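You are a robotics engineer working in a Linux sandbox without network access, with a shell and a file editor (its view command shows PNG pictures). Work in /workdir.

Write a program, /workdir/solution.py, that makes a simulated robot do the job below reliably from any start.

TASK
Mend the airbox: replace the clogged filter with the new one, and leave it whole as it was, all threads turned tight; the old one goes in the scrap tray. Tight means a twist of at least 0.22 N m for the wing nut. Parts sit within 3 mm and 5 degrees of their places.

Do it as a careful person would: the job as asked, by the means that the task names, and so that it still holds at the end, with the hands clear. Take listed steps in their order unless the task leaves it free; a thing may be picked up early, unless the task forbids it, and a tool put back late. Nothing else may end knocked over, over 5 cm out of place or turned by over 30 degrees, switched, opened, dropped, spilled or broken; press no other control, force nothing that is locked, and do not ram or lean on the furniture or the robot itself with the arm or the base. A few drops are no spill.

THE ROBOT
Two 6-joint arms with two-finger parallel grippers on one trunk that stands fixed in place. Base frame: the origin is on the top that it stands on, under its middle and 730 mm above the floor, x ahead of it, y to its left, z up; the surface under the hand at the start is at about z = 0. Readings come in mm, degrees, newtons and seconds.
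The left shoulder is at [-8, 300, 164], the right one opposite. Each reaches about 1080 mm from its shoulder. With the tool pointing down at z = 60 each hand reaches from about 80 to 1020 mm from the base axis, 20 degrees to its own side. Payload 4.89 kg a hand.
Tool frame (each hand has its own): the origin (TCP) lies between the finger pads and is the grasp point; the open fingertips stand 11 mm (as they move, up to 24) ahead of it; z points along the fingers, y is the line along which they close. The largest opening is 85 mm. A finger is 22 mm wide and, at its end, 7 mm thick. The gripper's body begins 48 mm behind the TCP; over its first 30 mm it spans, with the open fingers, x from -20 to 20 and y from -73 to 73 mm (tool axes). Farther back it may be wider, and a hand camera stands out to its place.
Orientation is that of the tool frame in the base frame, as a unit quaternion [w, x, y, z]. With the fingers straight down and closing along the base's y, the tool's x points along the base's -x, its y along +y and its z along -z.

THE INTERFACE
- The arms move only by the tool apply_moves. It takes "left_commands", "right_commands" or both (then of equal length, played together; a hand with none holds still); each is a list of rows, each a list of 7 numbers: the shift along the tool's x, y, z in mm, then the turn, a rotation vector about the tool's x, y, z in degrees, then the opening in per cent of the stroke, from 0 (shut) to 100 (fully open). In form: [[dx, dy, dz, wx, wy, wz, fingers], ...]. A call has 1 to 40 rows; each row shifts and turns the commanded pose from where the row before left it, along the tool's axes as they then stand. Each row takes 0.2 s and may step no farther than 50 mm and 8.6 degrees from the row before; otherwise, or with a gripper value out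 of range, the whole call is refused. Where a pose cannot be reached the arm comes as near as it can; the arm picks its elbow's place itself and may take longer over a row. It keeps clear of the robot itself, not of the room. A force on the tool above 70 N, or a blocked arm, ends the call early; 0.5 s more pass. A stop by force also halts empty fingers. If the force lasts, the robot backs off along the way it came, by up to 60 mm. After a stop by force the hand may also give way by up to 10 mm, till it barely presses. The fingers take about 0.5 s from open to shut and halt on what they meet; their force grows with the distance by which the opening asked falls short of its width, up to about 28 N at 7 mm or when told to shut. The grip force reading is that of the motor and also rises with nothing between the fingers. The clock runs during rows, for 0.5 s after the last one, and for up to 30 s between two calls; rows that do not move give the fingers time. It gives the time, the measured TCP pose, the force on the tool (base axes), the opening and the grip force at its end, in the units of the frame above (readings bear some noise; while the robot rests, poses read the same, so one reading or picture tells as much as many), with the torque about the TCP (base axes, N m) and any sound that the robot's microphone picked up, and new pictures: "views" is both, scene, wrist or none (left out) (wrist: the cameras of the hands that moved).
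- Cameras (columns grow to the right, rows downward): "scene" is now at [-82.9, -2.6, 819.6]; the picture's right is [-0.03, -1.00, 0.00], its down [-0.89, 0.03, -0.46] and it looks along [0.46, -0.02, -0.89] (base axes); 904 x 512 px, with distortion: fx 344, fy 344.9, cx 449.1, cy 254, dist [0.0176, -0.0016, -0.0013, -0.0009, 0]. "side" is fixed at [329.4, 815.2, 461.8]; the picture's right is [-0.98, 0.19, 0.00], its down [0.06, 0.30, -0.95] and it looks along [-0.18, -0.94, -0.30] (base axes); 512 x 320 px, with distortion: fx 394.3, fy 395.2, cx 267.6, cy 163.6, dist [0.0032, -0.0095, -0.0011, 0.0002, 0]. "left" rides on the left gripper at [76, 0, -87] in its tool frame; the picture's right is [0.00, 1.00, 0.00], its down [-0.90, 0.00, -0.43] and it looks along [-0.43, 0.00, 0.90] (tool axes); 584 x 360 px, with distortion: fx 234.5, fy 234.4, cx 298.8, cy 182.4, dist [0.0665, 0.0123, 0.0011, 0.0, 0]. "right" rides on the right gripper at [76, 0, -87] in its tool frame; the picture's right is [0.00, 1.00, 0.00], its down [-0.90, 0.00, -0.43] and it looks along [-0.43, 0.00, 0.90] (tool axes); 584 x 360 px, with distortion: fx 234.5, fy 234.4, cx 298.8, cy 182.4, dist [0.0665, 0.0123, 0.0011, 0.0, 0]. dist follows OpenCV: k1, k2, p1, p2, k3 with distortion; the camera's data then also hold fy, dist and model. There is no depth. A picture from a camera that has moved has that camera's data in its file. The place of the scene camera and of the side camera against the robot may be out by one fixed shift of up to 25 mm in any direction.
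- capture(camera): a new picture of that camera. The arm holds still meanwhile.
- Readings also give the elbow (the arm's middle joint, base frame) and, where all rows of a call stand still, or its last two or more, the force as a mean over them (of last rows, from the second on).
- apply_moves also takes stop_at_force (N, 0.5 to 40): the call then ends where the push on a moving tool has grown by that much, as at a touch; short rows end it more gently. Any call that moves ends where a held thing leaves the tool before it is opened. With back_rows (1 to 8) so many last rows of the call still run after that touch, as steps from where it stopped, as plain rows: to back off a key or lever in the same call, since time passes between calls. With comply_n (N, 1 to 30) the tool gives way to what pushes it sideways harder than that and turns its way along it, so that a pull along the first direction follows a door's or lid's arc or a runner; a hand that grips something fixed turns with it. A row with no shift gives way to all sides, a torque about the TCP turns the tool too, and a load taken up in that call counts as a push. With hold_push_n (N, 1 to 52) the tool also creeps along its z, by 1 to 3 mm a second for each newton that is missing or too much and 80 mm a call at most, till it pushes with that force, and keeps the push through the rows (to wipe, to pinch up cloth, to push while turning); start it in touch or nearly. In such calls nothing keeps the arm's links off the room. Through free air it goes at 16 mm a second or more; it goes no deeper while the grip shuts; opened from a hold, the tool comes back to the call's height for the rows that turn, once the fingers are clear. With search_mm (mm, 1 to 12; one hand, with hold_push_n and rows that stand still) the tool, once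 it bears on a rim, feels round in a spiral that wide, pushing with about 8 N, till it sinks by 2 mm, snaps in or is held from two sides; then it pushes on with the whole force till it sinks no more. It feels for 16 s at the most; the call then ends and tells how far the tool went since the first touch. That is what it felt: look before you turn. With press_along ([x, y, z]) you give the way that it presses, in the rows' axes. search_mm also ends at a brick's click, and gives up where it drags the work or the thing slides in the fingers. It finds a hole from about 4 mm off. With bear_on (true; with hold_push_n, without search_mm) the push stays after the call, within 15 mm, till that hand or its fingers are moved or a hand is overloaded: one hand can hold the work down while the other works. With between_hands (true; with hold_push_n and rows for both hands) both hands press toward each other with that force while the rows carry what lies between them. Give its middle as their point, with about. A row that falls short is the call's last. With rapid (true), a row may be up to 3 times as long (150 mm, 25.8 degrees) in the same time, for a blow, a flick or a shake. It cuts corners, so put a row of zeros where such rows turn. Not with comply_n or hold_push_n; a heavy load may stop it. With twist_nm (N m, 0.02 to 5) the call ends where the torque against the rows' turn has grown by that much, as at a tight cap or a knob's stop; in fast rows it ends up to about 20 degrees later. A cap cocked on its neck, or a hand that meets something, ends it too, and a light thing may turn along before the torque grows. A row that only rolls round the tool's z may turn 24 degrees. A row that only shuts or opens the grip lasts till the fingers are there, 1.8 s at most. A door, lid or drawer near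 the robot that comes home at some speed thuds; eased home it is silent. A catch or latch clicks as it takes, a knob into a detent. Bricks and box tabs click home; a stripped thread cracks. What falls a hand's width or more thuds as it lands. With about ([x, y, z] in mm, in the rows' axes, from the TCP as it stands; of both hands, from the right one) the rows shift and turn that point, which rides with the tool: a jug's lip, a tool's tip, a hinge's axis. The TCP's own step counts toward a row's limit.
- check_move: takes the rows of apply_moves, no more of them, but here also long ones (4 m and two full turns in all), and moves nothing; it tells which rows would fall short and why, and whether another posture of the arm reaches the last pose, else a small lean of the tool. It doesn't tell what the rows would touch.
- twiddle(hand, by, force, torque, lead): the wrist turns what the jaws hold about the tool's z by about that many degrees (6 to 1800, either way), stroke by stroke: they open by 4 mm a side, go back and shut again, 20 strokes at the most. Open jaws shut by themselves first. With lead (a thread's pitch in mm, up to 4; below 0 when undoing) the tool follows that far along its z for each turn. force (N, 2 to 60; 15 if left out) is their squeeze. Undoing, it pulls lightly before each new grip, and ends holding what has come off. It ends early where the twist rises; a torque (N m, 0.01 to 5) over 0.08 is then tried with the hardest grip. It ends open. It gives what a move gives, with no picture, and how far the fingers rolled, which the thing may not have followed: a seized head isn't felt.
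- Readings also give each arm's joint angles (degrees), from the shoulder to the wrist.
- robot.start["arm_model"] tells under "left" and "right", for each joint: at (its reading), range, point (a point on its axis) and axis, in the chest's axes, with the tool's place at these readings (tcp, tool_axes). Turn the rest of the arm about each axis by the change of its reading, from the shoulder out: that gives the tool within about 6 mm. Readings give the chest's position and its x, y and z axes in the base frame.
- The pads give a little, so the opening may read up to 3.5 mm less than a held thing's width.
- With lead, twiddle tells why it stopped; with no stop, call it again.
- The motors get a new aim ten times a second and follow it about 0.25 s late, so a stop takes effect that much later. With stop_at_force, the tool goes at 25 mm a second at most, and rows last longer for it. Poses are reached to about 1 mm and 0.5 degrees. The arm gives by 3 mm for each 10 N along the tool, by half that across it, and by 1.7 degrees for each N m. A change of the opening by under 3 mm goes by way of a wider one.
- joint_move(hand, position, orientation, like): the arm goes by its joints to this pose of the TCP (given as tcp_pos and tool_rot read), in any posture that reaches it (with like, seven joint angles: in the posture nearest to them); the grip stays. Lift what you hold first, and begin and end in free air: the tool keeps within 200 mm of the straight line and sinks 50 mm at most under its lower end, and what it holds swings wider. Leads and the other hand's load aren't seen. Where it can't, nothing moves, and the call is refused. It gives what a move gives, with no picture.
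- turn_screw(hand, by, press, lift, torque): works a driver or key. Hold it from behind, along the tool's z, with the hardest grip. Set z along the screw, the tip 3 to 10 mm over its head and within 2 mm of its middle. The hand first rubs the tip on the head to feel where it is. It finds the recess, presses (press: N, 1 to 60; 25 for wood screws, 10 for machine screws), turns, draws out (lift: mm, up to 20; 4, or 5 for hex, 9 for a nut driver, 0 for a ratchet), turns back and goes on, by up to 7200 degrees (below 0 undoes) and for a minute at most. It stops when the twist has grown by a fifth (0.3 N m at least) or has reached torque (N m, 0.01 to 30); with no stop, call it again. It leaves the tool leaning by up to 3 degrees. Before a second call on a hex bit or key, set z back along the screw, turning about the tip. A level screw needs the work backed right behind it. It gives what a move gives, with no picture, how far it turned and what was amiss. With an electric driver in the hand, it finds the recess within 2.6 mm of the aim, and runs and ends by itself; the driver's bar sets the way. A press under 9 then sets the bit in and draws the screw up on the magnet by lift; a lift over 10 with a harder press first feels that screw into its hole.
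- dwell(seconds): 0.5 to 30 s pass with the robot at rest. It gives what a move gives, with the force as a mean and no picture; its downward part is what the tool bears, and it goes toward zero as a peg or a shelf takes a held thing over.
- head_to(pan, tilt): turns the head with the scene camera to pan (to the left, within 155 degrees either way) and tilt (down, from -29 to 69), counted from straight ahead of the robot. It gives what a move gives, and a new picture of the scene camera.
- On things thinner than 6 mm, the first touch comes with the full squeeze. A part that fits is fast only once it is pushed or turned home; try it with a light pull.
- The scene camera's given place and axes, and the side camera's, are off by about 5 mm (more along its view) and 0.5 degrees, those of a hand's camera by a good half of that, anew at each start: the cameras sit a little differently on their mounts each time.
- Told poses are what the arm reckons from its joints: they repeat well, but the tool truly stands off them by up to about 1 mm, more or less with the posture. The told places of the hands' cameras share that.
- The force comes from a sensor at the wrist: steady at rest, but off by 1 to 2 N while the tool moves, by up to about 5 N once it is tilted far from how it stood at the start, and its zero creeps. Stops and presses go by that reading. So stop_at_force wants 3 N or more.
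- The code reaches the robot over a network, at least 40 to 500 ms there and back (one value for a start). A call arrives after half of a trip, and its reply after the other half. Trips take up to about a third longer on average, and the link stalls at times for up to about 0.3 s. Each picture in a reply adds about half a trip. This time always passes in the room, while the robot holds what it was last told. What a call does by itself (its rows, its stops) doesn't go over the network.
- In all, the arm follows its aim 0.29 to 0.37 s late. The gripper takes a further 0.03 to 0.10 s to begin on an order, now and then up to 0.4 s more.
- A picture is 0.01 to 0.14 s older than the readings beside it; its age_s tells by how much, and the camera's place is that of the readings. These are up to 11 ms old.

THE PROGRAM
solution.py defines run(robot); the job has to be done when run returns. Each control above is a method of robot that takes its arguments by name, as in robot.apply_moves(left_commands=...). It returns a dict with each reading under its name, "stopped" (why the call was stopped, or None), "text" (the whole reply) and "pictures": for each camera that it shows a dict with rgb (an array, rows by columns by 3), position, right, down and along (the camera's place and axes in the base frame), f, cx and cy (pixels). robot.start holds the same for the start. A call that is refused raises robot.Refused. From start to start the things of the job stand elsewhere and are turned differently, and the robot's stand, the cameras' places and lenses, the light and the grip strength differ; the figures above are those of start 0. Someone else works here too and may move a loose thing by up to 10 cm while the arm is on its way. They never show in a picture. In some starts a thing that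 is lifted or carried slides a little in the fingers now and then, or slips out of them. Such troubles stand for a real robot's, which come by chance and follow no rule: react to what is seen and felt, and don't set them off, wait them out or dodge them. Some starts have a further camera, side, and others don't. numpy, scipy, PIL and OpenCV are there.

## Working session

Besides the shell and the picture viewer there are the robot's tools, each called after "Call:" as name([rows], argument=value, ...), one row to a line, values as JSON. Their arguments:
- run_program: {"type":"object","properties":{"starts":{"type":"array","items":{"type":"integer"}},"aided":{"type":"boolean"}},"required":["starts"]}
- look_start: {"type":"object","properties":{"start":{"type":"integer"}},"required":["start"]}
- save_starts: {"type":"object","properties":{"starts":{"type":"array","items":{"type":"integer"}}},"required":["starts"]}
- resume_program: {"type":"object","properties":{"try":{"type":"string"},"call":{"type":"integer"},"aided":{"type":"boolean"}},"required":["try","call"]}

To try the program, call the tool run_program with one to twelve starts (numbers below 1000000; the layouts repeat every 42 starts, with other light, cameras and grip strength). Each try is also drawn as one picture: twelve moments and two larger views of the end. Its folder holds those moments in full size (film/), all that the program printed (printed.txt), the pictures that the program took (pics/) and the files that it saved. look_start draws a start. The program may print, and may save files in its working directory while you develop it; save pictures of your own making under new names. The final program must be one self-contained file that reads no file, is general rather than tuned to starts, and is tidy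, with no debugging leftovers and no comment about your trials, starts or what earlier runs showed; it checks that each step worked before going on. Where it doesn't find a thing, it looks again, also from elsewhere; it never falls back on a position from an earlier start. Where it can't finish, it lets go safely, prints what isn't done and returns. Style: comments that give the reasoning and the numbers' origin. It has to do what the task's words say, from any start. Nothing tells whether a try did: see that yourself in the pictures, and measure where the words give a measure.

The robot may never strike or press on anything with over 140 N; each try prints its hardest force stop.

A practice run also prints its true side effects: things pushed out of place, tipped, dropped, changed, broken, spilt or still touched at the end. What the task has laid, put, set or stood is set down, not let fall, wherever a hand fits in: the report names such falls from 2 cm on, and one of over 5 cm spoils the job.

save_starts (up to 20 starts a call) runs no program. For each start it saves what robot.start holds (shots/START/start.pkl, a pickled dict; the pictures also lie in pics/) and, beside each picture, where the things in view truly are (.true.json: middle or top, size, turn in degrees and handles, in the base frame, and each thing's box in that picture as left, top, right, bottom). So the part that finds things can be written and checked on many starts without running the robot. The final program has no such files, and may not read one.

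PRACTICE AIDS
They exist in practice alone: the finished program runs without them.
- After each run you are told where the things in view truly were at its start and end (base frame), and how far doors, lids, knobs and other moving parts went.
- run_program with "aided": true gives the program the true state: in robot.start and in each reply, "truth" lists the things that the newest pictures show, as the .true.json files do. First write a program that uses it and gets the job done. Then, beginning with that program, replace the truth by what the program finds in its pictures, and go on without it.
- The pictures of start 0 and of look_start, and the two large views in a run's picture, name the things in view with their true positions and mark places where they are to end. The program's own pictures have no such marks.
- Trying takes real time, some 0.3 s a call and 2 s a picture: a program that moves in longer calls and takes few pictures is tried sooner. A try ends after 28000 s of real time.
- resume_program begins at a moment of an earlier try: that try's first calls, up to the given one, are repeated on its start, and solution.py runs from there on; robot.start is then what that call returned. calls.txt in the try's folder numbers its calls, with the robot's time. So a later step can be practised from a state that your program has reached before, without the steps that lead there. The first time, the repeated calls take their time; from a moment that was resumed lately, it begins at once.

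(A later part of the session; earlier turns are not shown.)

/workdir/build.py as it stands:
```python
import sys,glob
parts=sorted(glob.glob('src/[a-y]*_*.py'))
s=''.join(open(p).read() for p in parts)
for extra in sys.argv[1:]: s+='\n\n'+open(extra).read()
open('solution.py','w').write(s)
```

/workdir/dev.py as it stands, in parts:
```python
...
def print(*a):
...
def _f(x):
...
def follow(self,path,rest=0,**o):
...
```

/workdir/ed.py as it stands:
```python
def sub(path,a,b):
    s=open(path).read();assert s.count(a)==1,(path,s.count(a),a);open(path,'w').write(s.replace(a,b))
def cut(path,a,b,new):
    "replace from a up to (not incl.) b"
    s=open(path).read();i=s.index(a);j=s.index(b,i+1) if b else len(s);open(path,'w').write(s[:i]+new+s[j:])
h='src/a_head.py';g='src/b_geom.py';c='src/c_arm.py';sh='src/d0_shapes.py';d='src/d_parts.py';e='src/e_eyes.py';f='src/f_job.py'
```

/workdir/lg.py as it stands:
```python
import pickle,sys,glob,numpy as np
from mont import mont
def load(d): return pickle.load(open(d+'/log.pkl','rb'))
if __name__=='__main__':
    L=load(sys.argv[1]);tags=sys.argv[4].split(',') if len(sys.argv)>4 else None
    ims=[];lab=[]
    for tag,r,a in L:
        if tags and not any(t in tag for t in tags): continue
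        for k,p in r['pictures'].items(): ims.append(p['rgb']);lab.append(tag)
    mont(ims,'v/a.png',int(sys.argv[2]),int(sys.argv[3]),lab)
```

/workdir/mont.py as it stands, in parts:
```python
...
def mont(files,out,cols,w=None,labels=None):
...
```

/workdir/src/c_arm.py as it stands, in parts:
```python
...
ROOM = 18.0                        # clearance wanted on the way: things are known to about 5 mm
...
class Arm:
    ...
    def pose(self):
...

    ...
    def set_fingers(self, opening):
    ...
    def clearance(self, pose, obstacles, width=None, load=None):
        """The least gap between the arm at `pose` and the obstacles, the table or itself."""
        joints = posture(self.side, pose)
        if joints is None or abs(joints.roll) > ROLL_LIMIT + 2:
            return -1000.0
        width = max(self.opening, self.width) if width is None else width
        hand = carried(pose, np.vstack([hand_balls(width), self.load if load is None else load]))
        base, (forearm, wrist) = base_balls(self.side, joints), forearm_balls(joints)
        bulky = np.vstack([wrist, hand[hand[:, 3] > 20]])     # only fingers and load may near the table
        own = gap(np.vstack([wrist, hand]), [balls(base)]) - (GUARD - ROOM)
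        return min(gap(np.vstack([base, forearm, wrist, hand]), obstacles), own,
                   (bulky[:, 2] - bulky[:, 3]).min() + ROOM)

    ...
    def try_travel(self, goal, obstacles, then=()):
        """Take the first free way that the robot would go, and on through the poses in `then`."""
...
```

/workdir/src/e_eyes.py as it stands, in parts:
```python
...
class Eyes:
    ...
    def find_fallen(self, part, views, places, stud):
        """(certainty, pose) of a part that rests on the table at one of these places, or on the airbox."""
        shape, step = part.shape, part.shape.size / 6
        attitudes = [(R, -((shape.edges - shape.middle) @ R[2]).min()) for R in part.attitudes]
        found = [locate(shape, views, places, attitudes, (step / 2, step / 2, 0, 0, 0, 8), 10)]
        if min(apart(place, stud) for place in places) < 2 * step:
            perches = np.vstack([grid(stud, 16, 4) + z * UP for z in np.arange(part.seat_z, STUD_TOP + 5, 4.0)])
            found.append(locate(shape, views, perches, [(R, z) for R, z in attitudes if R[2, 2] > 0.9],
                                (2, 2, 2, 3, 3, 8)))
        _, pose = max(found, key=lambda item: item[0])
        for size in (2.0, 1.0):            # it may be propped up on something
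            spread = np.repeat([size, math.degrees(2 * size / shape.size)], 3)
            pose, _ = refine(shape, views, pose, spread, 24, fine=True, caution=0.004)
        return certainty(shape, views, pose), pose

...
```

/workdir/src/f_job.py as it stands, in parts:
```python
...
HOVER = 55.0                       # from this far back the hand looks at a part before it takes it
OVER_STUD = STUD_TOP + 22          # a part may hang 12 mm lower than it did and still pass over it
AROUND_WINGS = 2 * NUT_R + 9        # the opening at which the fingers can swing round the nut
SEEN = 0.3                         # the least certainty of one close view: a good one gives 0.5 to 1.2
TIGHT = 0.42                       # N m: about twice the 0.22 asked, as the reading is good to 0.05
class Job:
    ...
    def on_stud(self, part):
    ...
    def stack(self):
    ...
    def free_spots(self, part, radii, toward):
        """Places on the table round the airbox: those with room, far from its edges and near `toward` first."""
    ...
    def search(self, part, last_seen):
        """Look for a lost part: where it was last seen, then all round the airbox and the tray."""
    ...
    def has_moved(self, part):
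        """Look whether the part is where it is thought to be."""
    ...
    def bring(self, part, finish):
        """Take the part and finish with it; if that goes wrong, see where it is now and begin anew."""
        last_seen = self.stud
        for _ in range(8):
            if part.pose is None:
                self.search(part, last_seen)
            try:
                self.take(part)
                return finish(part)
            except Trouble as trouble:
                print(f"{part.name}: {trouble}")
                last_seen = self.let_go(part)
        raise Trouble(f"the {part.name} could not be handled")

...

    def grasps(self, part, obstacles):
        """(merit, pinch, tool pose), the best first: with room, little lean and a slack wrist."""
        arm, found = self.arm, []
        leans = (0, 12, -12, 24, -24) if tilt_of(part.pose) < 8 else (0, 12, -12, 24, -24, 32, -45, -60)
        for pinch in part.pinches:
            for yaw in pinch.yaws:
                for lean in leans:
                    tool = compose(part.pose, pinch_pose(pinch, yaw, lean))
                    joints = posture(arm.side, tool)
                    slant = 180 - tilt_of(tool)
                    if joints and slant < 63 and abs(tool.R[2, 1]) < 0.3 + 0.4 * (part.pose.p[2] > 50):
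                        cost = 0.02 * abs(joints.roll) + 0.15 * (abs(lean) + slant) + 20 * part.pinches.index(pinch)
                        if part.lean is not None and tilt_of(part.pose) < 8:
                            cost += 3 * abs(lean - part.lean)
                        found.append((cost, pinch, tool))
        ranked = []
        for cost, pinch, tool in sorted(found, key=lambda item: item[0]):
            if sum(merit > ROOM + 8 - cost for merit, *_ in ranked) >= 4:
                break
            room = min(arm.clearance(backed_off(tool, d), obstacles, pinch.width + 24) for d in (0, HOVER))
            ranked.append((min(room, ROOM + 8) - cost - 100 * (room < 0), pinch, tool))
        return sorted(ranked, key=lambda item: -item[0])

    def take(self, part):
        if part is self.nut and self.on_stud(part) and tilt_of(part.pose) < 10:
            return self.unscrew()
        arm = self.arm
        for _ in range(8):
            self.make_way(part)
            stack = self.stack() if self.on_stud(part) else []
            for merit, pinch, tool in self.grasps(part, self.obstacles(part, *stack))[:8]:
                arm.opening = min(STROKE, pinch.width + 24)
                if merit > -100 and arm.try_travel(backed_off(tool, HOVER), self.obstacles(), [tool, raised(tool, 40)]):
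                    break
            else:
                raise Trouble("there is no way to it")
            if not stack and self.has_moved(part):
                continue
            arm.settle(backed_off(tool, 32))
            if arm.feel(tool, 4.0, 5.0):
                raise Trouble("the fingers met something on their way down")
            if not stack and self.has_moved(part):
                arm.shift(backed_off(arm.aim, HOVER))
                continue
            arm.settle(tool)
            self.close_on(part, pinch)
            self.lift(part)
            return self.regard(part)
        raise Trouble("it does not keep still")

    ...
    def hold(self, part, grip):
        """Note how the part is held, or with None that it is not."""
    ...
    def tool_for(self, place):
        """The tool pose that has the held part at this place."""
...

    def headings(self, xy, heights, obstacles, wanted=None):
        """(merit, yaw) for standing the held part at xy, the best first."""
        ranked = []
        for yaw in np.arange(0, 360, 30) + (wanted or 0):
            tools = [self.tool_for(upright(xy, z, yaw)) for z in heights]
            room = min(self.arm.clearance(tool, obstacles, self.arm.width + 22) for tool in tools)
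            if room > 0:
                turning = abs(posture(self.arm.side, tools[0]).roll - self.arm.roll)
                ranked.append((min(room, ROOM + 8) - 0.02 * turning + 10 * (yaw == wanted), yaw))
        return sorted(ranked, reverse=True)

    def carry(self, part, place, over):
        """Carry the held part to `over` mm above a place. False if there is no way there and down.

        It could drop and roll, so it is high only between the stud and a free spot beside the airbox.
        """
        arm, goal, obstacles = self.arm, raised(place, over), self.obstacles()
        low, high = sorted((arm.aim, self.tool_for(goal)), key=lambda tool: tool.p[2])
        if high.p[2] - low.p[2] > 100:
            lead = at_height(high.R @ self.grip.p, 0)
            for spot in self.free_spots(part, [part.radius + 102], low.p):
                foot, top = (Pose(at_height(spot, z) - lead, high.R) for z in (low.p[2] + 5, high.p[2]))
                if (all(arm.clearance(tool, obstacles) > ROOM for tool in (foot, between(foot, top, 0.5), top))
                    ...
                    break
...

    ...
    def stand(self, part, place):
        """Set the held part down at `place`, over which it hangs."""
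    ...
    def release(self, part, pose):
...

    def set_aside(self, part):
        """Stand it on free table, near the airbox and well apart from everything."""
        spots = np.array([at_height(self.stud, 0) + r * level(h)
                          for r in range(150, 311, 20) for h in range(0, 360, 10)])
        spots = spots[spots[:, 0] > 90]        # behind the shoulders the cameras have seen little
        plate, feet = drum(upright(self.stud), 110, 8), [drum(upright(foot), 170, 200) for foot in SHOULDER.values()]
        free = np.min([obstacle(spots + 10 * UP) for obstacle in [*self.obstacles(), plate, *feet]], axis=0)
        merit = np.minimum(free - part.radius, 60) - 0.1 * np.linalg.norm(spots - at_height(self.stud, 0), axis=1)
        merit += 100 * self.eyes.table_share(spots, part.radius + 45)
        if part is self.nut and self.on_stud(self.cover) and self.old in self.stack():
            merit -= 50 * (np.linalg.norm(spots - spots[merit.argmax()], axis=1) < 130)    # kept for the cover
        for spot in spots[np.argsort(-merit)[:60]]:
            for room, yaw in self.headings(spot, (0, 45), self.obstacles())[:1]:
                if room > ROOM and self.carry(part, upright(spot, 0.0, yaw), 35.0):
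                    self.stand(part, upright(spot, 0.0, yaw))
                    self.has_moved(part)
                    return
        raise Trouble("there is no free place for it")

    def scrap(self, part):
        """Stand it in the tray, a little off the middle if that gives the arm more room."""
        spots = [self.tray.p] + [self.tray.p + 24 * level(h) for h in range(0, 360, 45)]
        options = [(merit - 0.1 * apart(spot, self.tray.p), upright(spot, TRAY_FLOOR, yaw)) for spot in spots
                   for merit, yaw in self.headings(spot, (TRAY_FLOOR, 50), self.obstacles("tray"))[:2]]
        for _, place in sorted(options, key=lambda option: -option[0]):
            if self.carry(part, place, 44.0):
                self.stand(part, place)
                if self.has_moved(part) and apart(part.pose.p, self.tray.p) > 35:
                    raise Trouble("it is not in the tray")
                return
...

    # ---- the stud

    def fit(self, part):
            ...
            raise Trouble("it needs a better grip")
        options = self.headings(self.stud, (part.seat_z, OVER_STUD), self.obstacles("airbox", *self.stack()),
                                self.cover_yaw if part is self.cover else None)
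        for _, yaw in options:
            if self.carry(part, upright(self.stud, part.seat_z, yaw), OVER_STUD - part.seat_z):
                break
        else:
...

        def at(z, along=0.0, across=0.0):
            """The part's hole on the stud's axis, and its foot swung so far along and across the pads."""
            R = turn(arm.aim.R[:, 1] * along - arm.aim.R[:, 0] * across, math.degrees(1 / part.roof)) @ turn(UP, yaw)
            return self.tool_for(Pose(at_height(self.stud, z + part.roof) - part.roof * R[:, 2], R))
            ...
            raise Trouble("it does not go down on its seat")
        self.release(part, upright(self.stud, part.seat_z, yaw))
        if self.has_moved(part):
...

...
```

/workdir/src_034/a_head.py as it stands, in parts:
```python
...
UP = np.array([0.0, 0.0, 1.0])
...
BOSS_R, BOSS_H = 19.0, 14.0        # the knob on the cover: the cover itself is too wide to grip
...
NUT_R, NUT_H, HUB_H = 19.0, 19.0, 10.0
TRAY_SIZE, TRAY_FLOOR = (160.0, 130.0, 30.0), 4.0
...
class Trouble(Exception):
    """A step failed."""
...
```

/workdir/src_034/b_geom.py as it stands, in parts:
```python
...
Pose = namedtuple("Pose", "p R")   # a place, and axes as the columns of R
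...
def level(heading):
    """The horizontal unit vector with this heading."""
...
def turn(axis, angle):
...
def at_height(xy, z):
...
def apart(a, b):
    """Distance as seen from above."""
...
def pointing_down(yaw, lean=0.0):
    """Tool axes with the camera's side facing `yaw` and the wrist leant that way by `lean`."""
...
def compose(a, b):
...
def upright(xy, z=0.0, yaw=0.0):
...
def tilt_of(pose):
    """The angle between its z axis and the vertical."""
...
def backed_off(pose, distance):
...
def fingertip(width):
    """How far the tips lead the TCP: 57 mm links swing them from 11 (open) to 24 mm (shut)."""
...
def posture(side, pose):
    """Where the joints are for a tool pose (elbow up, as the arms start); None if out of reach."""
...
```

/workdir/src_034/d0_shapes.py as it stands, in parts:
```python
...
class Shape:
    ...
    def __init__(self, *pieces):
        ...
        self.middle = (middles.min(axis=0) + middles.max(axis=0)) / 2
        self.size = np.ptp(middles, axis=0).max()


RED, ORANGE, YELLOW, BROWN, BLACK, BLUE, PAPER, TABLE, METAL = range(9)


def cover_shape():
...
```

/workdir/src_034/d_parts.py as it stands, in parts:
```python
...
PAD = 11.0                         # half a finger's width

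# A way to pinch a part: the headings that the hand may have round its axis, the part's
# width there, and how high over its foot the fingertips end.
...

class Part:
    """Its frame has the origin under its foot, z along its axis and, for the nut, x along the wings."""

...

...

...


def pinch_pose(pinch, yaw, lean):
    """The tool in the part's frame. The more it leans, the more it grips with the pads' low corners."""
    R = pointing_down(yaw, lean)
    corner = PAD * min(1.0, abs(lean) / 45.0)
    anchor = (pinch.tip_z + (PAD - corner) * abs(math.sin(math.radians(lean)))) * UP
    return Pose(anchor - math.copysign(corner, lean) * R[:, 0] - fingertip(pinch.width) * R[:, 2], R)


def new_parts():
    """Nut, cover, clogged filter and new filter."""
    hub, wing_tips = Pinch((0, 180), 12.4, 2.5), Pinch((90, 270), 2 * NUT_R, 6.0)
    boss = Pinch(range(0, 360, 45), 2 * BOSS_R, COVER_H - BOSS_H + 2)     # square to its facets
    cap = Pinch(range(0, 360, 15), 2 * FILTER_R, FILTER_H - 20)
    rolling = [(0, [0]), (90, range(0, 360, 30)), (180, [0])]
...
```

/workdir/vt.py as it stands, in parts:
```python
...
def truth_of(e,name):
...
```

```bash
cd /workdir && python3 - <<'E'
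from ed import *
sub(c,"(bulky[:, 2] - bulky[:, 3]).min() + ROOM)","3 * (bulky[:, 2] - bulky[:, 3]).min())      # the table's height is known that much better")
sub(sh,'''        self.size = np.ptp(middles, axis=0).max()
''','''        self.size = np.ptp(middles, axis=0).max()

    def rest_height(self, R):
        """How high its middle is when it touches the table with these axes."""
        return -((self.edges - self.middle) @ R[2]).min()
''')
sub(e,"[(R, -((shape.edges - shape.middle) @ R[2]).min()) for R in part.attitudes]","[(R, shape.rest_height(R)) for R in part.attitudes]")
cut(d,"# A way to pinch a part","class Part:",'''# A way to pinch a part: the headings that the hand may have round its axis, the part's width there,
# how high over its foot the fingertips end, and how far past its axis if they come from the side.
Pinch = namedtuple("Pinch", "yaws width tip_z past")


''')
cut(d,"def pinch_pose","def new_parts",'''def pinch_pose(pinch, yaw, lean):
    """The tool in the part's frame. The more it leans, the more it grips with the pads' low corners."""
    R = pointing_down(yaw, lean)
    share, sine = min(1.0, abs(lean) / 45.0), math.sin(math.radians(lean))
    corner = (pinch.tip_z + PAD * (1 - share) * abs(sine)) * UP - pinch.past * share * sine * level(yaw)
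    return Pose(corner - math.copysign(PAD * share, lean) * R[:, 0] - fingertip(pinch.width) * R[:, 2], R)


''')
sub(d,"Pinch((0, 180), 12.4, 2.5), Pinch((90, 270), 2 * NUT_R, 6.0)","Pinch((0, 180), 12.4, 2.5, 3.0), Pinch((90, 270), 2 * NUT_R, 12.0, 1.5)")
sub(d,"COVER_H - BOSS_H + 2)     #","COVER_H - BOSS_H + 1, 7.0)     #")
sub(d,"FILTER_H - 20)","FILTER_H - 30, 9.0)")
cut(f,"    def grasps(","    def take(",'''    def grasps(self, part, obstacles):
        """(merit, pinch, tool pose), the best first: with room, little lean and a slack wrist."""
        arm, fallen, found = self.arm, tilt_of(part.pose) > 8, []
        for pinch in part.pinches:
            for yaw, lean in product(pinch.yaws, range(-120, 121, 15) if fallen else range(-24, 25, 12)):
                tool = compose(part.pose, pinch_pose(pinch, yaw, lean))
                joints, slant = posture(arm.side, tool), 180 - tilt_of(tool)
                if joints and slant < SLANT and abs(tool.R[2, 1]) < 0.3 + 0.4 * (part.pose.p[2] > 70):
                    cost = 0.02 * abs(joints.roll) + 0.3 * max(abs(lean), slant) + 20 * part.pinches.index(pinch)
                    if fallen:             # with other leans, wrist or camera would meet the table as it is stood up
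                        cost += 30 * (not -60 <= lean <= 30)
                    elif part.lean is not None:
                        cost += 3 * abs(lean - part.lean)
                    found.append((cost, pinch, tool))
        ranked = []
        for cost, pinch, tool in sorted(found, key=lambda item: item[0]):
            if sum(merit > ROOM + 8 - cost for merit, *_ in ranked) >= 4:
                break
            room = min(arm.clearance(backed_off(tool, d), obstacles, pinch.width + 24) for d in (0, HOVER))
            # A fallen part may lean on something, and the model's balls are some 6 mm larger than the hand.
            ranked.append((min(room, ROOM + 8) - cost - 1000 * (room < -6 * fallen), pinch, tool))
        return sorted(ranked, key=lambda item: -item[0])

''')
sub(f,"if merit > -100 and arm.try_travel","if merit > -500 and arm.try_travel")
sub(f,"SEEN = 0.3 ","SLANT = 63.0                       # the most that the hand leans from the vertical\nSEEN = 0.3 ")
cut(f,"    def headings(","    def carry(",'''    def placings(self, xy, heights, obstacles, rest=STANDING, wanted=None):
        """(merit, pose) for the held part at rest at xy, the best first. The hand needs room at all heights."""
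        ranked = []
        for yaw in np.arange(0, 360, 30) + (wanted or 0):
            places = [compose(upright(xy, z, yaw), rest) for z in heights]
            tools = [self.tool_for(place) for place in places]
            room = min(self.arm.clearance(tool, obstacles, self.arm.width + 22) for tool in tools)
            if room > 0 and 180 - tilt_of(tools[0]) < SLANT + 5:
                turning = abs(posture(self.arm.side, tools[0]).roll - self.arm.roll)
                ranked.append((min(room, ROOM + 8) - 0.02 * turning + 10 * (yaw == wanted), places[0]))
        return sorted(ranked, key=lambda item: -item[0])

''')
sub(f,"SEEN = 0.3 ","STANDING = upright((0, 0))\nSEEN = 0.3 ")
cut(f,"    def set_aside(","    # ---- the stud",'''    def set_aside(self, part):
        """Stand it on free table near the airbox; if its grip does not allow that, lay it there."""
        obstacles, spots = self.obstacles(), self.free_spots(part, range(170, 311, 20), self.stud)
        if part is self.nut and self.on_stud(self.cover) and self.old in self.stack():
            spots = sorted(spots, key=lambda spot: apart(spot, spots[0]) < 130)        # the best is kept for the cover
        R = min((turn(self.grip.R[1], angle) for angle in (90, -90)), key=lambda R: R[2] @ self.grip.R[2])
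        lying = Pose(part.shape.rest_height(R) * UP - R @ part.shape.middle, R)
        for rest, spot in product((STANDING, lying), spots[:50]):
            for merit, place in self.placings(spot, (0, 45), obstacles, rest)[:1]:
                if merit > ROOM and self.carry(part, place, 35.0):
                    self.stand(part, place)
                    self.has_moved(part)
                    return
        raise Trouble("there is no free place for it")

    def scrap(self, part):
        """Stand it in the tray, a little off the middle if that gives the arm more room."""
        spots = [self.tray.p] + [self.tray.p + 24 * level(h) for h in range(0, 360, 45)]
        options = [(merit - 0.1 * apart(spot, self.tray.p), place) for spot in spots
                   for merit, place in self.placings(spot, (TRAY_FLOOR, 50), self.obstacles("tray"))[:2]]
        for _, place in sorted(options, key=lambda option: -option[0]):
            if self.carry(part, place, 44.0):
                self.stand(part, place)
                if self.has_moved(part) and apart(part.pose.p, self.tray.p) > 35:
                    raise Trouble("it is not in the tray")
                return
        raise Trouble("the tray is out of reach")

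''')
sub(f,'''        options = self.headings(self.stud, (part.seat_z, OVER_STUD), self.obstacles("airbox", *self.stack()),
                                self.cover_yaw if part is self.cover else None)
        for _, yaw in options:
            if self.carry(part, upright(self.stud, part.seat_z, yaw), OVER_STUD - part.seat_z):
''','''        options = self.placings(self.stud, (part.seat_z, OVER_STUD), self.obstacles("airbox", *self.stack()),
                                wanted=self.cover_yaw if part is self.cover else None)
        for _, seat in options:
            if self.carry(part, seat, OVER_STUD - part.seat_z):
''')
sub(f,"math.degrees(1 / part.roof)) @ turn(UP, yaw)","math.degrees(1 / part.roof)) @ seat.R")
sub(f,"self.release(part, upright(self.stud, part.seat_z, yaw))","self.release(part, seat)")
sub(f,"        for _ in range(8):\n            if part.pose is None:","        for _ in range(12):\n            if part.pose is None:")
E
cat > dev_drop.py <<'E'
# forced drops: PLAN = list of part names
import random
def drop(self, part):
    rnd=self.rnd;arm=self.arm
    for _ in range(200):
        spot=at_height(self.stud,0)+rnd.uniform(110,300)*level(rnd.uniform(0,360))
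        if min(*(spot[:2]-self.table[0]),*(self.table[1]-spot[:2]))<(170 if part is not self.nut else 110): continue
        h=rnd.uniform(*HEIGHT);tilt=rnd.uniform(*TILT)
        place=Pose(at_height(spot,h+part.radius),turn(level(rnd.uniform(0,360)),tilt)@turn(UP,rnd.uniform(0,360)))
        tool=self.tool_for(place)
        if 180-tilt_of(tool)<60 and arm.clearance(tool,self.obstacles(),85)>8 and arm.try_travel(tool,self.obstacles()): break
    print('  DROP',part.name,_f(place))
    self.hold(part,None);arm.set_fingers(85);arm.follow([],rest=10)
    self.search(part,spot)
    print('DROPPED',part.name,'found',_f(part.pose))
def restore(self,part):
    n=N[0]
    for _ in range(4):
        self.bring(part,self.set_aside)
        if tilt_of(part.pose)<8: break
    print('RESTORED',part.name,_f(part.pose),'calls',N[0]-n)
_steps=Job.steps
def steps(self):
    s=_steps(self);out=s[:FIRST]
    self.rnd=random.Random(int(abs(self.arms[0].pose.p.sum()+self.arms[1].pose.p.sum())*10)+int(self.eyes.overview[0].picture['rgb'].sum()))
    def one(k):
        part=self.parts[k]
        self.bring(part,lambda p:drop(self,p));restore(self,part)
    return out+[('drop',lambda k=k:one(k)) for k in PLAN]
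Job.steps=steps
E
echo 'FIRST=1;PLAN=[3,3,3,3];HEIGHT=(15,30);TILT=(45,60)' > plan.py; python3 build.py dev.py dev_drop.py plan.py; python3 -c "import solution"; rm out.txt
```

```text
(no output)
```

Call:
run_program(starts=[2,7,3,17], aided=true)

```text
start 2: the program ran to its end; ended at 422 s after 246 calls; force stops 0; side effects: none; picture: runs/035_start2/film.png
truly, at the start (base frame, mm): new filter middle [277.0, -133.0, 33.0], turned 151.0 degrees; airbox cover middle [130.0, -100.0, 121.0], turned -90.0 degrees; wing nut middle [130.0, -100.0, 174.0], turned -90.0 degrees; scrap tray top [140.0, 230.0, 4.0], turned -90.0 degrees; leaflet middle [468.0, -135.0, 133.0], turned -84.0 degrees
truly, at the end (base frame, mm): new filter middle [253.0, 39.0, 33.0], turned 86.0 degrees; airbox cover middle [130.0, -100.0, 121.0], turned -90.0 degrees; wing nut middle [130.0, -100.0, 174.0], turned -90.0 degrees; scrap tray top [140.0, 230.0, 4.0], turned -90.0 degrees; leaflet middle [468.0, -135.0, 133.0], turned -84.0 degrees; scrap tray middle [140.0, 230.0, 15.0], turned -90.0 degrees
DROPPED new filter found [ 255.1 -200.7   -0. ]/y90/t0
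RESTORED new filter [252.5  45.4   0. ]/y120/t0 calls 14
DROPPED new filter found [226.1  -0.9  -0. ]/y90/t0
RESTORED new filter [252.1  45.7   0. ]/y90/t0 calls 12
DROPPED new filter found [294.7 -45.   -0. ]/y90/t0
RESTORED new filter [251.8  45.6   0. ]/y90/t0 calls 11
DROPPED new filter found [191.2  -2.1  27.9]/y-73/t90
RESTORED new filter [252.3  39.1   0. ]/y120/t0 calls 27
The airbox is mended.

start 7: the program ran to its end; ended at 774 s after 359 calls; force stops 0; side effects: none; picture: runs/035_start7/film.png
truly, at the start (base frame, mm): new filter middle [289.0, -202.0, 33.0], turned 63.0 degrees; airbox cover middle [130.0, -100.0, 121.0], turned -90.0 degrees; wing nut middle [130.0, -100.0, 174.0], turned -90.0 degrees; scrap tray top [140.0, 230.0, 4.0], turned -90.0 degrees; leaflet middle [477.0, -33.0, 133.0], turned -79.0 degrees
truly, at the end (base frame, mm): new filter middle [280.0, 16.0, 33.0], turned 64.0 degrees; airbox cover middle [130.0, -100.0, 121.0], turned -90.0 degrees; wing nut middle [130.0, -100.0, 174.0], turned -90.0 degrees; scrap tray top [140.0, 230.0, 4.0], turned -90.0 degrees; leaflet middle [477.0, -33.0, 133.0], turned -79.0 degrees; scrap tray middle [140.0, 230.0, 15.0], turned -90.0 degrees
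DROPPED new filter found [172.7 -75.3  35.8]/y174/t98
new filter: nothing is under it
RESTORED new filter [278.3  29.5   0. ]/y-120/t0 calls 52
DROPPED new filter found [ 149.6 -245.5   -0. ]/y90/t0
RESTORED new filter [276.5  22.3   0. ]/y120/t0 calls 16
DROPPED new filter found [309.6 -11.7   0. ]/y90/t0
RESTORED new filter [276.  22.   0.]/y90/t0 calls 13
DROPPED new filter found [260.5  69.9  64.8]/y90/t179
new filter: it is no longer there
new filter: it is no longer there
RESTORED new filter [279.4  15.8   0. ]/y150/t0 calls 49
The airbox is mended.

start 3: the program ran to its end; ended at 452 s after 246 calls; force stops 0; side effects: none; picture: runs/035_start3/film.png
truly, at the start (base frame, mm): new filter middle [275.0, 251.0, 33.0], turned 131.0 degrees; airbox cover middle [170.0, 100.0, 121.0], turned 90.0 degrees; wing nut middle [170.0, 100.0, 174.0], turned 90.0 degrees; scrap tray top [160.0, -230.0, 4.0], turned 90.0 degrees
truly, at the end (base frame, mm): 
DROPPED new filter found [-35.3 -92.3  26.9]/y134/t91
RESTORED new filter [113.4 -63.    0. ]/y150/t0 calls 30
DROPPED new filter found [ 13.  236.8  -0. ]/y90/t0
RESTORED new filter [112.1 -60.3   0. ]/y120/t0 calls 11
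DROPPED new filter found [ -9.9 -85.7  -0. ]/y90/t0
RESTORED new filter [111.9 -59.8   0. ]/y120/t0 calls 13
DROPPED new filter found [ 12.7 126.    0. ]/y90/t0
RESTORED new filter [111.9 -59.9   0. ]/y60/t0 calls 11
The airbox is mended.

start 17: the program ran to its end; ended at 961 s after 557 calls; force stops 0; side effects: none; picture: runs/035_start17/film.png
truly, at the start (base frame, mm): new filter middle [381.0, 193.0, 33.0], turned 7.0 degrees; airbox cover middle [370.0, 0.0, 121.0], turned 90.0 degrees; wing nut middle [370.0, 0.0, 174.0], turned 90.0 degrees; scrap tray top [360.0, -330.0, 4.0], turned 90.0 degrees; scrap tray middle [360.0, -330.0, 15.0], turned 90.0 degrees; leaflet middle [171.0, 83.0, 133.0], turned 87.0 degrees
truly, at the end (base frame, mm): new filter middle [371.0, 191.0, 33.0], turned -75.0 degrees; airbox cover middle [370.0, 0.0, 121.0], turned 90.0 degrees; wing nut middle [370.0, 0.0, 174.0], turned 90.0 degrees; scrap tray top [360.0, -330.0, 4.0], turned 90.0 degrees; leaflet middle [159.0, 166.0, 133.0], turned 52.0 degrees
DROPPED new filter found [315.3 222.6  -0. ]/y90/t0
RESTORED new filter [370.8 190.7   0. ]/y90/t0 calls 12
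DROPPED new filter found [ 324.9 -191.2   26.9]/y-32/t90
new filter: the fingers met something on their way down
new filter: the fingers met something on their way down
new filter: the fingers met something on their way down
new filter: the fingers met something on their way down
new filter: it does not keep still
new filter: it does not keep still
RESTORED new filter [404.3 190.2  28. ]/y75/t90 calls 164
new filter: it does not keep still
DROPPED new filter found [ 396.  -199.5    0. ]/y90/t0
RESTORED new filter [372.4 191.1   0. ]/y120/t0 calls 15
DROPPED new filter found [ 269.9 -179.8   -0. ]/y90/t0
RESTORED new filter [370.4 190.7   0. ]/y120/t0 calls 15
The airbox is mended.
```

```bash
cd /workdir; grep -v "make_way\|find_standing" runs/035_start17/out.txt | cut -c1-175 | sed -n '/DROPPED.*324.9/,/DROPPED.*396/p' | head -90; python3 - <<'E'
from vt import *
L=load('runs/035_start17')
last=None
for k,e in enumerate(L):
    if e[1]['truth']:
        t=truth_of(e,'leaflet');n=truth_of(e,'new filter')
        s=(t and (t['centre'],t['yaw']),n and (n['centre'],n['size']))
        if s!=last: print(k,e[2]['t'],s)
        last=s
E
```

```text
DROPPED new filter found [ 324.9 -191.2   26.9]/y-32/t90
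   212.4 #29 find_again new filter . False -> (1.57, [ 324.7 -191.1   26.9]/y-32/t90) 
   218.3 #30 find_again new filter . False -> (1.24, [ 325.1 -191.1   26.9]/y-32/t90) 
   224.9 #30 close_on new filter (., 56.00, 36.00, 9.00) -> None @[ 281.9 -161.6   34. ]/y-28/t159 w53.1 r108 F[ 0.4 -0.8  3. ] T-0.04
   226.3 #30 lift new filter -> None @[ 281.9 -161.7   48.5]/y-28/t159 w53.1 r108 F[ 0.5 -0.1 -0.2] T-0.05
   226.3 #31 in_hand new filter . [48.3  0.  20.4]/y-134/t105 -> (1.04, [48.5  0.  22.9]/y-135/t106) 
   226.3 #31 take new filter -> None @[ 281.9 -161.7   48.5]/y-28/t159 w53.1 r108 F[ 0.5 -0.1 -0.2] T-0.05
   226.3 #31 carry new filter [402.1 182.   28. ]/y75/t90 35.00 -> False @[ 281.9 -161.7   48.5]/y-28/t159 w53.1 r108 F[ 0.5 -0.1 -0.2] T-0.05
   226.3 #31 carry new filter [402.1 202.   28. ]/y75/t90 35.00 -> False @[ 281.9 -161.7   48.5]/y-28/t159 w53.1 r108 F[ 0.5 -0.1 -0.2] T-0.05
   235.2 #31 carry new filter [402.1 222.   28. ]/y75/t90 35.00 -> True @[351.4 236.   72.3]/y-15/t164 w53.1 r105 F[1.  0.1 0.4] T-0.04
   235.2 #32 in_hand new filter . [48.5  0.  22.9]/y-135/t106 -> (1.05, [48.5  0.  22.9]/y-135/t106) 
   stop 241.9 [351.4 236.6  35.9]/y-15/t164 stopped in row 21 (right hand): the force on the tool changed by as much as was asked; the []
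   245.4 #32 stand new filter [402.1 222.   28. ]/y75/t90 -> None @[335.7 240.1  88.8]/y-15/t164 w75.2 r104 F[ 0.7 -0.2  0.1] T0.0
   245.4 #33 find_again new filter . False -> (1.58, [404.4 230.7  28. ]/y75/t90) 
   253.2 #34 find_again new filter . False -> (1.58, [421.  219.1  28. ]/y71/t90) 
   257.6 #35 find_again new filter . False -> (1.48, [421.5 219.5  28. ]/y71/t90) 
   stop 261.3 [369.  245.6  55.2]/y-15/t159 stopped in row 5 (right hand): the force on the tool changed by as much as was asked; the  []
   261.3 #35 take new filter -> RAISED @[369.  245.6  55.2]/y-15/t159 w80.0 r101 F[0.9 0.  0.8] T-0.07
new filter: the fingers met something on their way down
   265.9 #35 let_go new filter -> [421.  219.1  28. ] @[359.3 262.4 107.1]/y-15/t159 w85.3 r99 F[ 0.3 -0.3  0.3] T-0.03
   277.4 #37 find_fallen new filter . . [370.3   0.6 164. ] -> (2.84, [422.7 218.9  28.4]/y-109/t92) 
   289.1 #39 find_fallen new filter . . [370.3   0.6 164. ] -> (2.76, [421.7 218.9  27.1]/y-109/t91) 
   289.1 #39 look_closely new filter [422.7 218.9  28.4]/y-109/t92 -> True @[390.9 229.6 115.5]/y-38/t180 w85.3 r90 F[ 0.4 -1.1 -0.1] T0.02
   289.1 #39 search new filter [421.  219.1  28. ] -> None @[390.9 229.6 115.5]/y-38/t180 w85.3 r90 F[ 0.4 -1.1 -0.1] T0.02
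   293.2 #40 find_again new filter . False -> (1.40, [421.4 218.9  27.1]/y-19/t91) 
   stop 301.4 [370.2 243.   51.5]/y-15/t159 stopped in row 6 (right hand): the force on the tool changed by as much as was asked; the  []
   301.4 #40 take new filter -> RAISED @[370.2 243.   51.5]/y-15/t159 w80.0 r101 F[ 1.7 -1.6  1.7] T-0.04
new filter: the fingers met something on their way down
   306.3 #40 let_go new filter -> [421.7 218.9  27.1] @[359.6 261.  102.1]/y-14/t158 w85.3 r100 F[ 1.3 -0.5  0.1] T-0.08
   318.0 #42 find_fallen new filter . . [370.3   0.6 164. ] -> (2.68, [422.6 218.4  28.1]/y-110/t92) 
   329.6 #44 find_fallen new filter . . [370.3   0.6 164. ] -> (2.79, [421.8 218.9  26.8]/y-109/t91) 
   329.6 #44 look_closely new filter [422.6 218.4  28.1]/y-110/t92 -> True @[391.1 229.5 114.3]/y-37/t180 w85.3 r90 F[ 0.5 -0.8 -0.4] T0.02
   329.6 #44 search new filter [421.7 218.9  27.1] -> None @[391.1 229.5 114.3]/y-37/t180 w85.3 r90 F[ 0.5 -0.8 -0.4] T0.02
   333.9 #45 find_again new filter . False -> (1.38, [421.7 219.4  26.8]/y-18/t91) 
   stop 339.6 [371.6 241.9  46.1]/y-15/t159 stopped in row 7 (right hand): the force on the tool changed by as much as was asked; the  []
   339.6 #45 take new filter -> RAISED @[371.6 241.9  46.1]/y-15/t159 w80.0 r102 F[ 1.  -0.6  1.6] T-0.05
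new filter: the fingers met something on their way down
   344.4 #45 let_go new filter -> [421.8 218.9  26.8] @[360.5 259.   96.9]/y-14/t158 w85.3 r100 F[ 0.9 -0.4  0.5] T-0.05
   355.8 #47 find_fallen new filter . . [370.3   0.6 164. ] -> (2.55, [422.9 218.4  29.2]/y-109/t92) 
   367.4 #49 find_fallen new filter . . [370.3   0.6 164. ] -> (2.77, [421.9 218.7  27.3]/y-109/t91) 
   367.4 #49 look_closely new filter [422.9 218.4  29.2]/y-109/t92 -> True @[391.3 228.6 115.4]/y-38/t180 w85.3 r90 F[ 0.2 -1.  -0.1] T0.01
   367.4 #49 search new filter [421.8 218.9  26.8] -> None @[391.3 228.6 115.4]/y-38/t180 w85.3 r90 F[ 0.2 -1.  -0.1] T0.01
   371.6 #50 find_again new filter . False -> (1.42, [421.8 219.   27.3]/y-19/t91) 
   stop 376.1 [372.4 239.3  40.6]/y-15/t159 stopped in row 8 (right hand): the force on the tool changed by as much as was asked; the  []
   376.1 #50 take new filter -> RAISED @[372.4 239.3  40.6]/y-15/t159 w80.0 r101 F[1.2 0.4 0.4] T-0.1
new filter: the fingers met something on their way down
   381.0 #50 let_go new filter -> [421.9 218.7  27.3] @[362.9 257.4  91.7]/y-15/t158 w85.3 r100 F[ 0.3 -0.2  0.3] T-0.04
   392.5 #52 find_fallen new filter . . [370.3   0.6 164. ] -> (2.64, [423.  218.9  29. ]/y-108/t92) 
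   404.0 #54 find_fallen new filter . . [370.3   0.6 164. ] -> (2.71, [421.8 218.8  27. ]/y-108/t91) 
   404.0 #54 look_closely new filter [423.  218.9  29. ]/y-108/t92 -> True @[391.9 229.2 115.9]/y-38/t180 w85.3 r90 F[ 0.3 -1.3  0.1] T0.01
   404.0 #54 search new filter [421.9 218.7  27.3] -> None @[391.9 229.2 115.9]/y-38/t180 w85.3 r90 F[ 0.3 -1.3  0.1] T0.01
   408.2 #55 find_again new filter . False -> (1.36, [422.  219.8  27. ]/y-17/t91) 
   418.5 #56 find_again new filter . False -> (1.22, [421.5 219.   27. ]/y-19/t91) 
   427.9 #56 close_on new filter (., 56.00, 36.00, 9.00) -> None @[373.9 236.9  33.2]/y-14/t158 w53.1 r102 F[0.7 0.3 0.9] T-0.06
   429.4 #56 lift new filter -> None @[373.9 236.5  48.1]/y-14/t158 w53.1 r102 F[ 1.  -0.3 -0.1] T-0.06
   429.4 #57 in_hand new filter . [47.4  0.  20.1]/y-134/t105 -> (0.97, [46.5  0.  22.5]/y-137/t107) 
   429.4 #57 take new filter -> None @[373.9 236.5  48.1]/y-14/t158 w53.1 r102 F[ 1.  -0.3 -0.1] T-0.06
   432.2 #57 carry new filter [402.1 182.   28. ]/y75/t90 35.00 -> True @[352.8 194.9  70.7]/y-15/t162 w53.1 r107 F[1.1 0.3 0. ] T-0.04
   432.2 #58 in_hand new filter . [46.5  0.  22.5]/y-137/t107 -> (0.99, [45.3  0.  23.9]/y-140/t109) 
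   stop 438.9 [353.8 194.9  35.4]/y-15/t161 stopped in row 22 (right hand): the force on the tool changed by as much as was asked; the []
   442.4 #58 stand new filter [402.1 182.   28. ]/y75/t90 -> None @[336.6 199.3  87.4]/y-15/t161 w76.0 r105 F[ 1.3  0.1 -0.2] T-0.05
   442.4 #59 find_again new filter . False -> (1.67, [406.2 190.1  28. ]/y76/t90) 
   445.3 #60 find_again new filter . False -> (1.45, [406.4 190.3  28. ]/y76/t90) 
   452.6 #61 find_again new filter . False -> (1.09, [341.4 206.8  28. ]/y-104/t90) 
   459.2 #62 find_again new filter . False -> (0.76, [342.8 206.   28. ]/y-104/t90) 
   463.7 #63 find_again new filter . False -> (0.58, [342.9 190.   28. ]/y-89/t90) 
   468.6 #64 find_again new filter . False -> (0.85, [344.2 205.6  28. ]/y-104/t90) 
   471.9 #65 find_again new filter . False -> (0.83, [343.1 205.7  28. ]/y-104/t90) 
   476.4 #66 find_again new filter . False -> (0.59, [341.8 191.3  28. ]/y-91/t90) 
   481.3 #67 find_again new filter . False -> (0.80, [343.3 204.8  28. ]/y-104/t90) 
   484.6 #68 find_again new filter . False -> (0.84, [343.6 205.9  28. ]/y-104/t90) 
   489.4 #69 find_again new filter . False -> (0.52, [342.9 210.5  28. ]/y-108/t90) 
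   493.6 #70 find_again new filter . False -> (0.85, [343.8 204.8  28. ]/y-103/t90) 
   496.0 #71 find_again new filter . False -> (0.82, [343.5 205.7  28. ]/y-104/t90) 
   503.6 #72 find_again new filter . False -> (0.46, [337.9 201.5  28. ]/y-99/t90) 
   505.9 #72 take new filter -> RAISED @[437.5 182.2  66.4]/y-13/t135 w80.0 r140 F[-1.3 -2.7 -1.8] T-0.23
new filter: it does not keep still
   511.0 #72 let_go new filter -> [337.9 201.5  28. ] @[475.4 173.3 105.2]/y-14/t135 w84.8 r142 F[-1.3 -2.2 -2.4] T-0.19
   523.3 #74 find_fallen new filter . . [370.3   0.6 164. ] -> (2.91, [406.6 190.3  27.8]/y-104/t91) 
   535.1 #76 find_fallen new filter . . [370.3   0.6 164. ] -> (2.78, [406.5 189.7  26.7]/y-104/t90) 
   535.1 #76 look_closely new filter [406.6 190.3  27.8]/y-104/t91 -> True @[374.8 198.  114.7]/y-38/t180 w84.8 r90 F[-0.1 -1.1 -0.1] T-0.01
   535.1 #76 search new filter [337.9 201.5  28. ] -> None @[374.8 198.  114.7]/y-38/t180 w84.8 r90 F[-0.1 -1.1 -0.1] T-0.01
   539.3 #77 find_again new filter . False -> (1.44, [406.1 189.9  26.7]/y-14/t90) 
   543.7 #78 find_again new filter . False -> (1.19, [406.3 189.8  26.7]/y-14/t90) 
   548.9 #78 close_on new filter (., 56.00, 36.00, 9.00) -> None @[357.2 203.8  34.3]/y-10/t158 w53.1 r106 F[ 0.4 -0.9  2.7] T-0.04
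   550.3 #78 lift new filter -> None @[357.2 203.8  48.5]/y-10/t159 w53.1 r106 F[ 1.3  0.1 -0.1] T-0.09
   550.3 #79 in_hand new filter . [47.9  0.  21. ]/y-134/t105 -> (1.01, [47.7  0.  22.9]/y-136/t106) 
   550.3 #79 take new filter -> None @[357.2 203.8  48.5]/y-10/t159 w53.1 r106 F[ 1.3  0.1 -0.1] T-0.09
   553.4 #79 carry new filter [402.1 182.   28. ]/y75/t90 35.00 -> True @[352.4 195.5  72.2]/y-15/t164 w53.1 r107 F[0.6 0.2 0.5] T-0.01
   553.4 #80 in_hand new filter . [47.7  0.  22.9]/y-136/t106 -> (1.04, [47.3  0.  23.4]/y-137/t107) 
2 4.5 (None, ([381.0, 193.0, 33.0], [53.0, 56.0, 66.0]))
6 37.4 (([171.0, 83.0, 133.0], 87.0), ([381.0, 193.0, 33.0], [53.0, 56.0, 66.0]))
12 79.4 (([171.0, 83.0, 133.0], 87.0), ([380.0, 193.0, 71.0], [53.0, 56.0, 66.0]))
13 96.8 (([171.0, 83.0, 133.0], 87.0), ([315.0, 222.0, 33.0], [53.0, 56.0, 66.0]))
19 130.8 (([171.0, 83.0, 133.0], 87.0), ([316.0, 222.0, 71.0], [53.0, 56.0, 66.0]))
20 133.2 (([171.0, 83.0, 133.0], 87.0), ([371.0, 190.0, 68.0], [53.0, 56.0, 66.0]))
21 143.2 (([171.0, 83.0, 133.0], 87.0), ([371.0, 191.0, 33.0], [53.0, 56.0, 66.0]))
24 162.3 (([171.0, 83.0, 133.0], 87.0), ([371.0, 190.0, 71.0], [53.0, 56.0, 66.0]))
25 180.2 (([171.0, 83.0, 133.0], 87.0), ([297.0, -174.0, 27.0], [53.0, 56.0, 66.0]))
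31 226.3 (([171.0, 83.0, 133.0], 87.0), ([297.0, -174.0, 41.0], [53.0, 56.0, 66.0]))
32 235.2 (([171.0, 83.0, 133.0], 87.0), ([371.0, 231.0, 65.0], [53.0, 56.0, 66.0]))
33 245.4 (([171.0, 83.0, 133.0], 87.0), ([373.0, 238.0, 27.0], [53.0, 56.0, 66.0]))
34 253.2 (([163.0, 162.0, 133.0], 51.0), ([391.0, 229.0, 27.0], [53.0, 56.0, 66.0]))
36 269.5 (([162.0, 163.0, 133.0], 52.0), ([391.0, 229.0, 27.0], [53.0, 56.0, 66.0]))
41 309.8 (([161.0, 164.0, 133.0], 52.0), ([391.0, 229.0, 27.0], [53.0, 56.0, 66.0]))
51 384.4 (([160.0, 164.0, 133.0], 52.0), ([391.0, 229.0, 27.0], [53.0, 56.0, 66.0]))
57 429.4 (([159.0, 166.0, 133.0], 52.0), ([390.0, 229.0, 41.0], [53.0, 56.0, 66.0]))
58 432.2 (([159.0, 166.0, 133.0], 52.0), ([371.0, 190.0, 64.0], [53.0, 56.0, 66.0]))
59 442.4 (([159.0, 166.0, 133.0], 52.0), ([374.0, 197.0, 27.0], [53.0, 56.0, 66.0]))
79 550.3 (([159.0, 166.0, 133.0], 52.0), ([375.0, 197.0, 41.0], [53.0, 56.0, 66.0]))
80 553.4 (([159.0, 166.0, 133.0], 52.0), ([371.0, 190.0, 65.0], [53.0, 56.0, 66.0]))
81 563.6 (([159.0, 166.0, 133.0], 52.0), ([374.0, 197.0, 27.0], [53.0, 56.0, 66.0]))
99 662.6 (([159.0, 166.0, 133.0], 52.0), ([374.0, 198.0, 42.0], [53.0, 56.0, 66.0]))
100 665.5 (([159.0, 166.0, 133.0], 52.0), ([371.0, 190.0, 64.0], [53.0, 56.0, 66.0]))
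101 675.7 (([159.0, 166.0, 133.0], 52.0), ([373.0, 198.0, 27.0], [53.0, 56.0, 66.0]))
120 780.0 (([159.0, 166.0, 133.0], 52.0), ([373.0, 198.0, 41.0], [53.0, 56.0, 66.0]))
121 798.4 (([159.0, 166.0, 133.0], 52.0), ([335.0, -183.0, 33.0], [53.0, 56.0, 66.0]))
123 810.3 (([159.0, 166.0, 133.0], 52.0), ([396.0, -201.0, 33.0], [53.0, 56.0, 66.0]))
127 838.1 (([159.0, 166.0, 133.0], 52.0), ([396.0, -201.0, 73.0], [53.0, 56.0, 66.0]))
128 843.9 (([159.0, 166.0, 133.0], 52.0), ([372.0, 189.0, 71.0], [53.0, 56.0, 66.0]))
129 854.7 (([159.0, 166.0, 133.0], 52.0), ([373.0, 190.0, 33.0], [53.0, 56.0, 66.0]))
132 876.7 (([159.0, 166.0, 133.0], 52.0), ([372.0, 190.0, 72.0], [53.0, 56.0, 66.0]))
133 895.3 (([159.0, 166.0, 133.0], 52.0), ([270.0, -180.0, 33.0], [53.0, 56.0, 66.0]))
139 944.0 (([159.0, 166.0, 133.0], 52.0), ([269.0, -180.0, 72.0], [53.0, 56.0, 66.0]))
140 951.0 (([159.0, 166.0, 133.0], 52.0), ([371.0, 191.0, 69.0], [53.0, 56.0, 66.0]))
141 961.1 (([159.0, 166.0, 133.0], 52.0), ([371.0, 191.0, 33.0], [53.0, 56.0, 66.0]))
```

```bash
cd /workdir && python3 - <<'E'
from vt import *
L=load('runs/035_start17')
for k in (32,33,34,35,60,61,62): print(k,L[k][2]['t'],L[k][2]['p'],L[k][2]['R'][:,2],L[k][2]['R'][:,0])
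mont([np.uint8(255*(L[k][1]['pictures']['right']['rgb']/255.)**.7) for k in (33,34,60,61,62,63)],'v/a.png',2,700,[str(k) for k in (33,34,60,61,62,63)])
E
awk '$2>243 && $2<262' runs/035_start17/calls.txt; grep -l leaflet runs/*/printed.txt | head
```

```text
32 235.2 [351.17 237.33  72.37] [ 0.26 -0.07 -0.96] [ 0.93 -0.25  0.27]
33 245.4 [335.73 241.6   88.58] [ 0.26 -0.07 -0.96] [ 0.93 -0.25  0.27]
34 253.2 [339.96 249.46  88.76] [ 0.25 -0.07 -0.97] [ 0.93 -0.25  0.26]
35 257.6 [363.18 256.67  86.12] [ 0.17 -0.32 -0.93] [ 0.93 -0.25  0.25]
60 445.3 [345.54 222.42  86.4 ] [ 0.2  -0.31 -0.93] [ 0.95 -0.16  0.26]
61 452.6 [355.83 205.26  34.65] [ 0.19 -0.3  -0.93] [ 0.96 -0.16  0.25]
62 459.2 [435.33 183.89  66.78] [-0.68  0.17 -0.71] [ 0.69 -0.18 -0.71]
123 243.7 s apply_moves
124 245.4 s apply_moves
125 245.6 s capture
126 251.6 s apply_moves
127 252.0 s check_move
128 253.2 s apply_moves
129 253.4 s capture
130 255.8 s apply_moves
131 256.1 s check_move
132 257.6 s apply_moves
133 257.8 s capture
134 259.6 s apply_moves
135 261.3 s apply_moves
runs/005_start2/printed.txt
runs/008_start2/printed.txt
runs/023_start17/printed.txt
runs/023_start4/printed.txt
```

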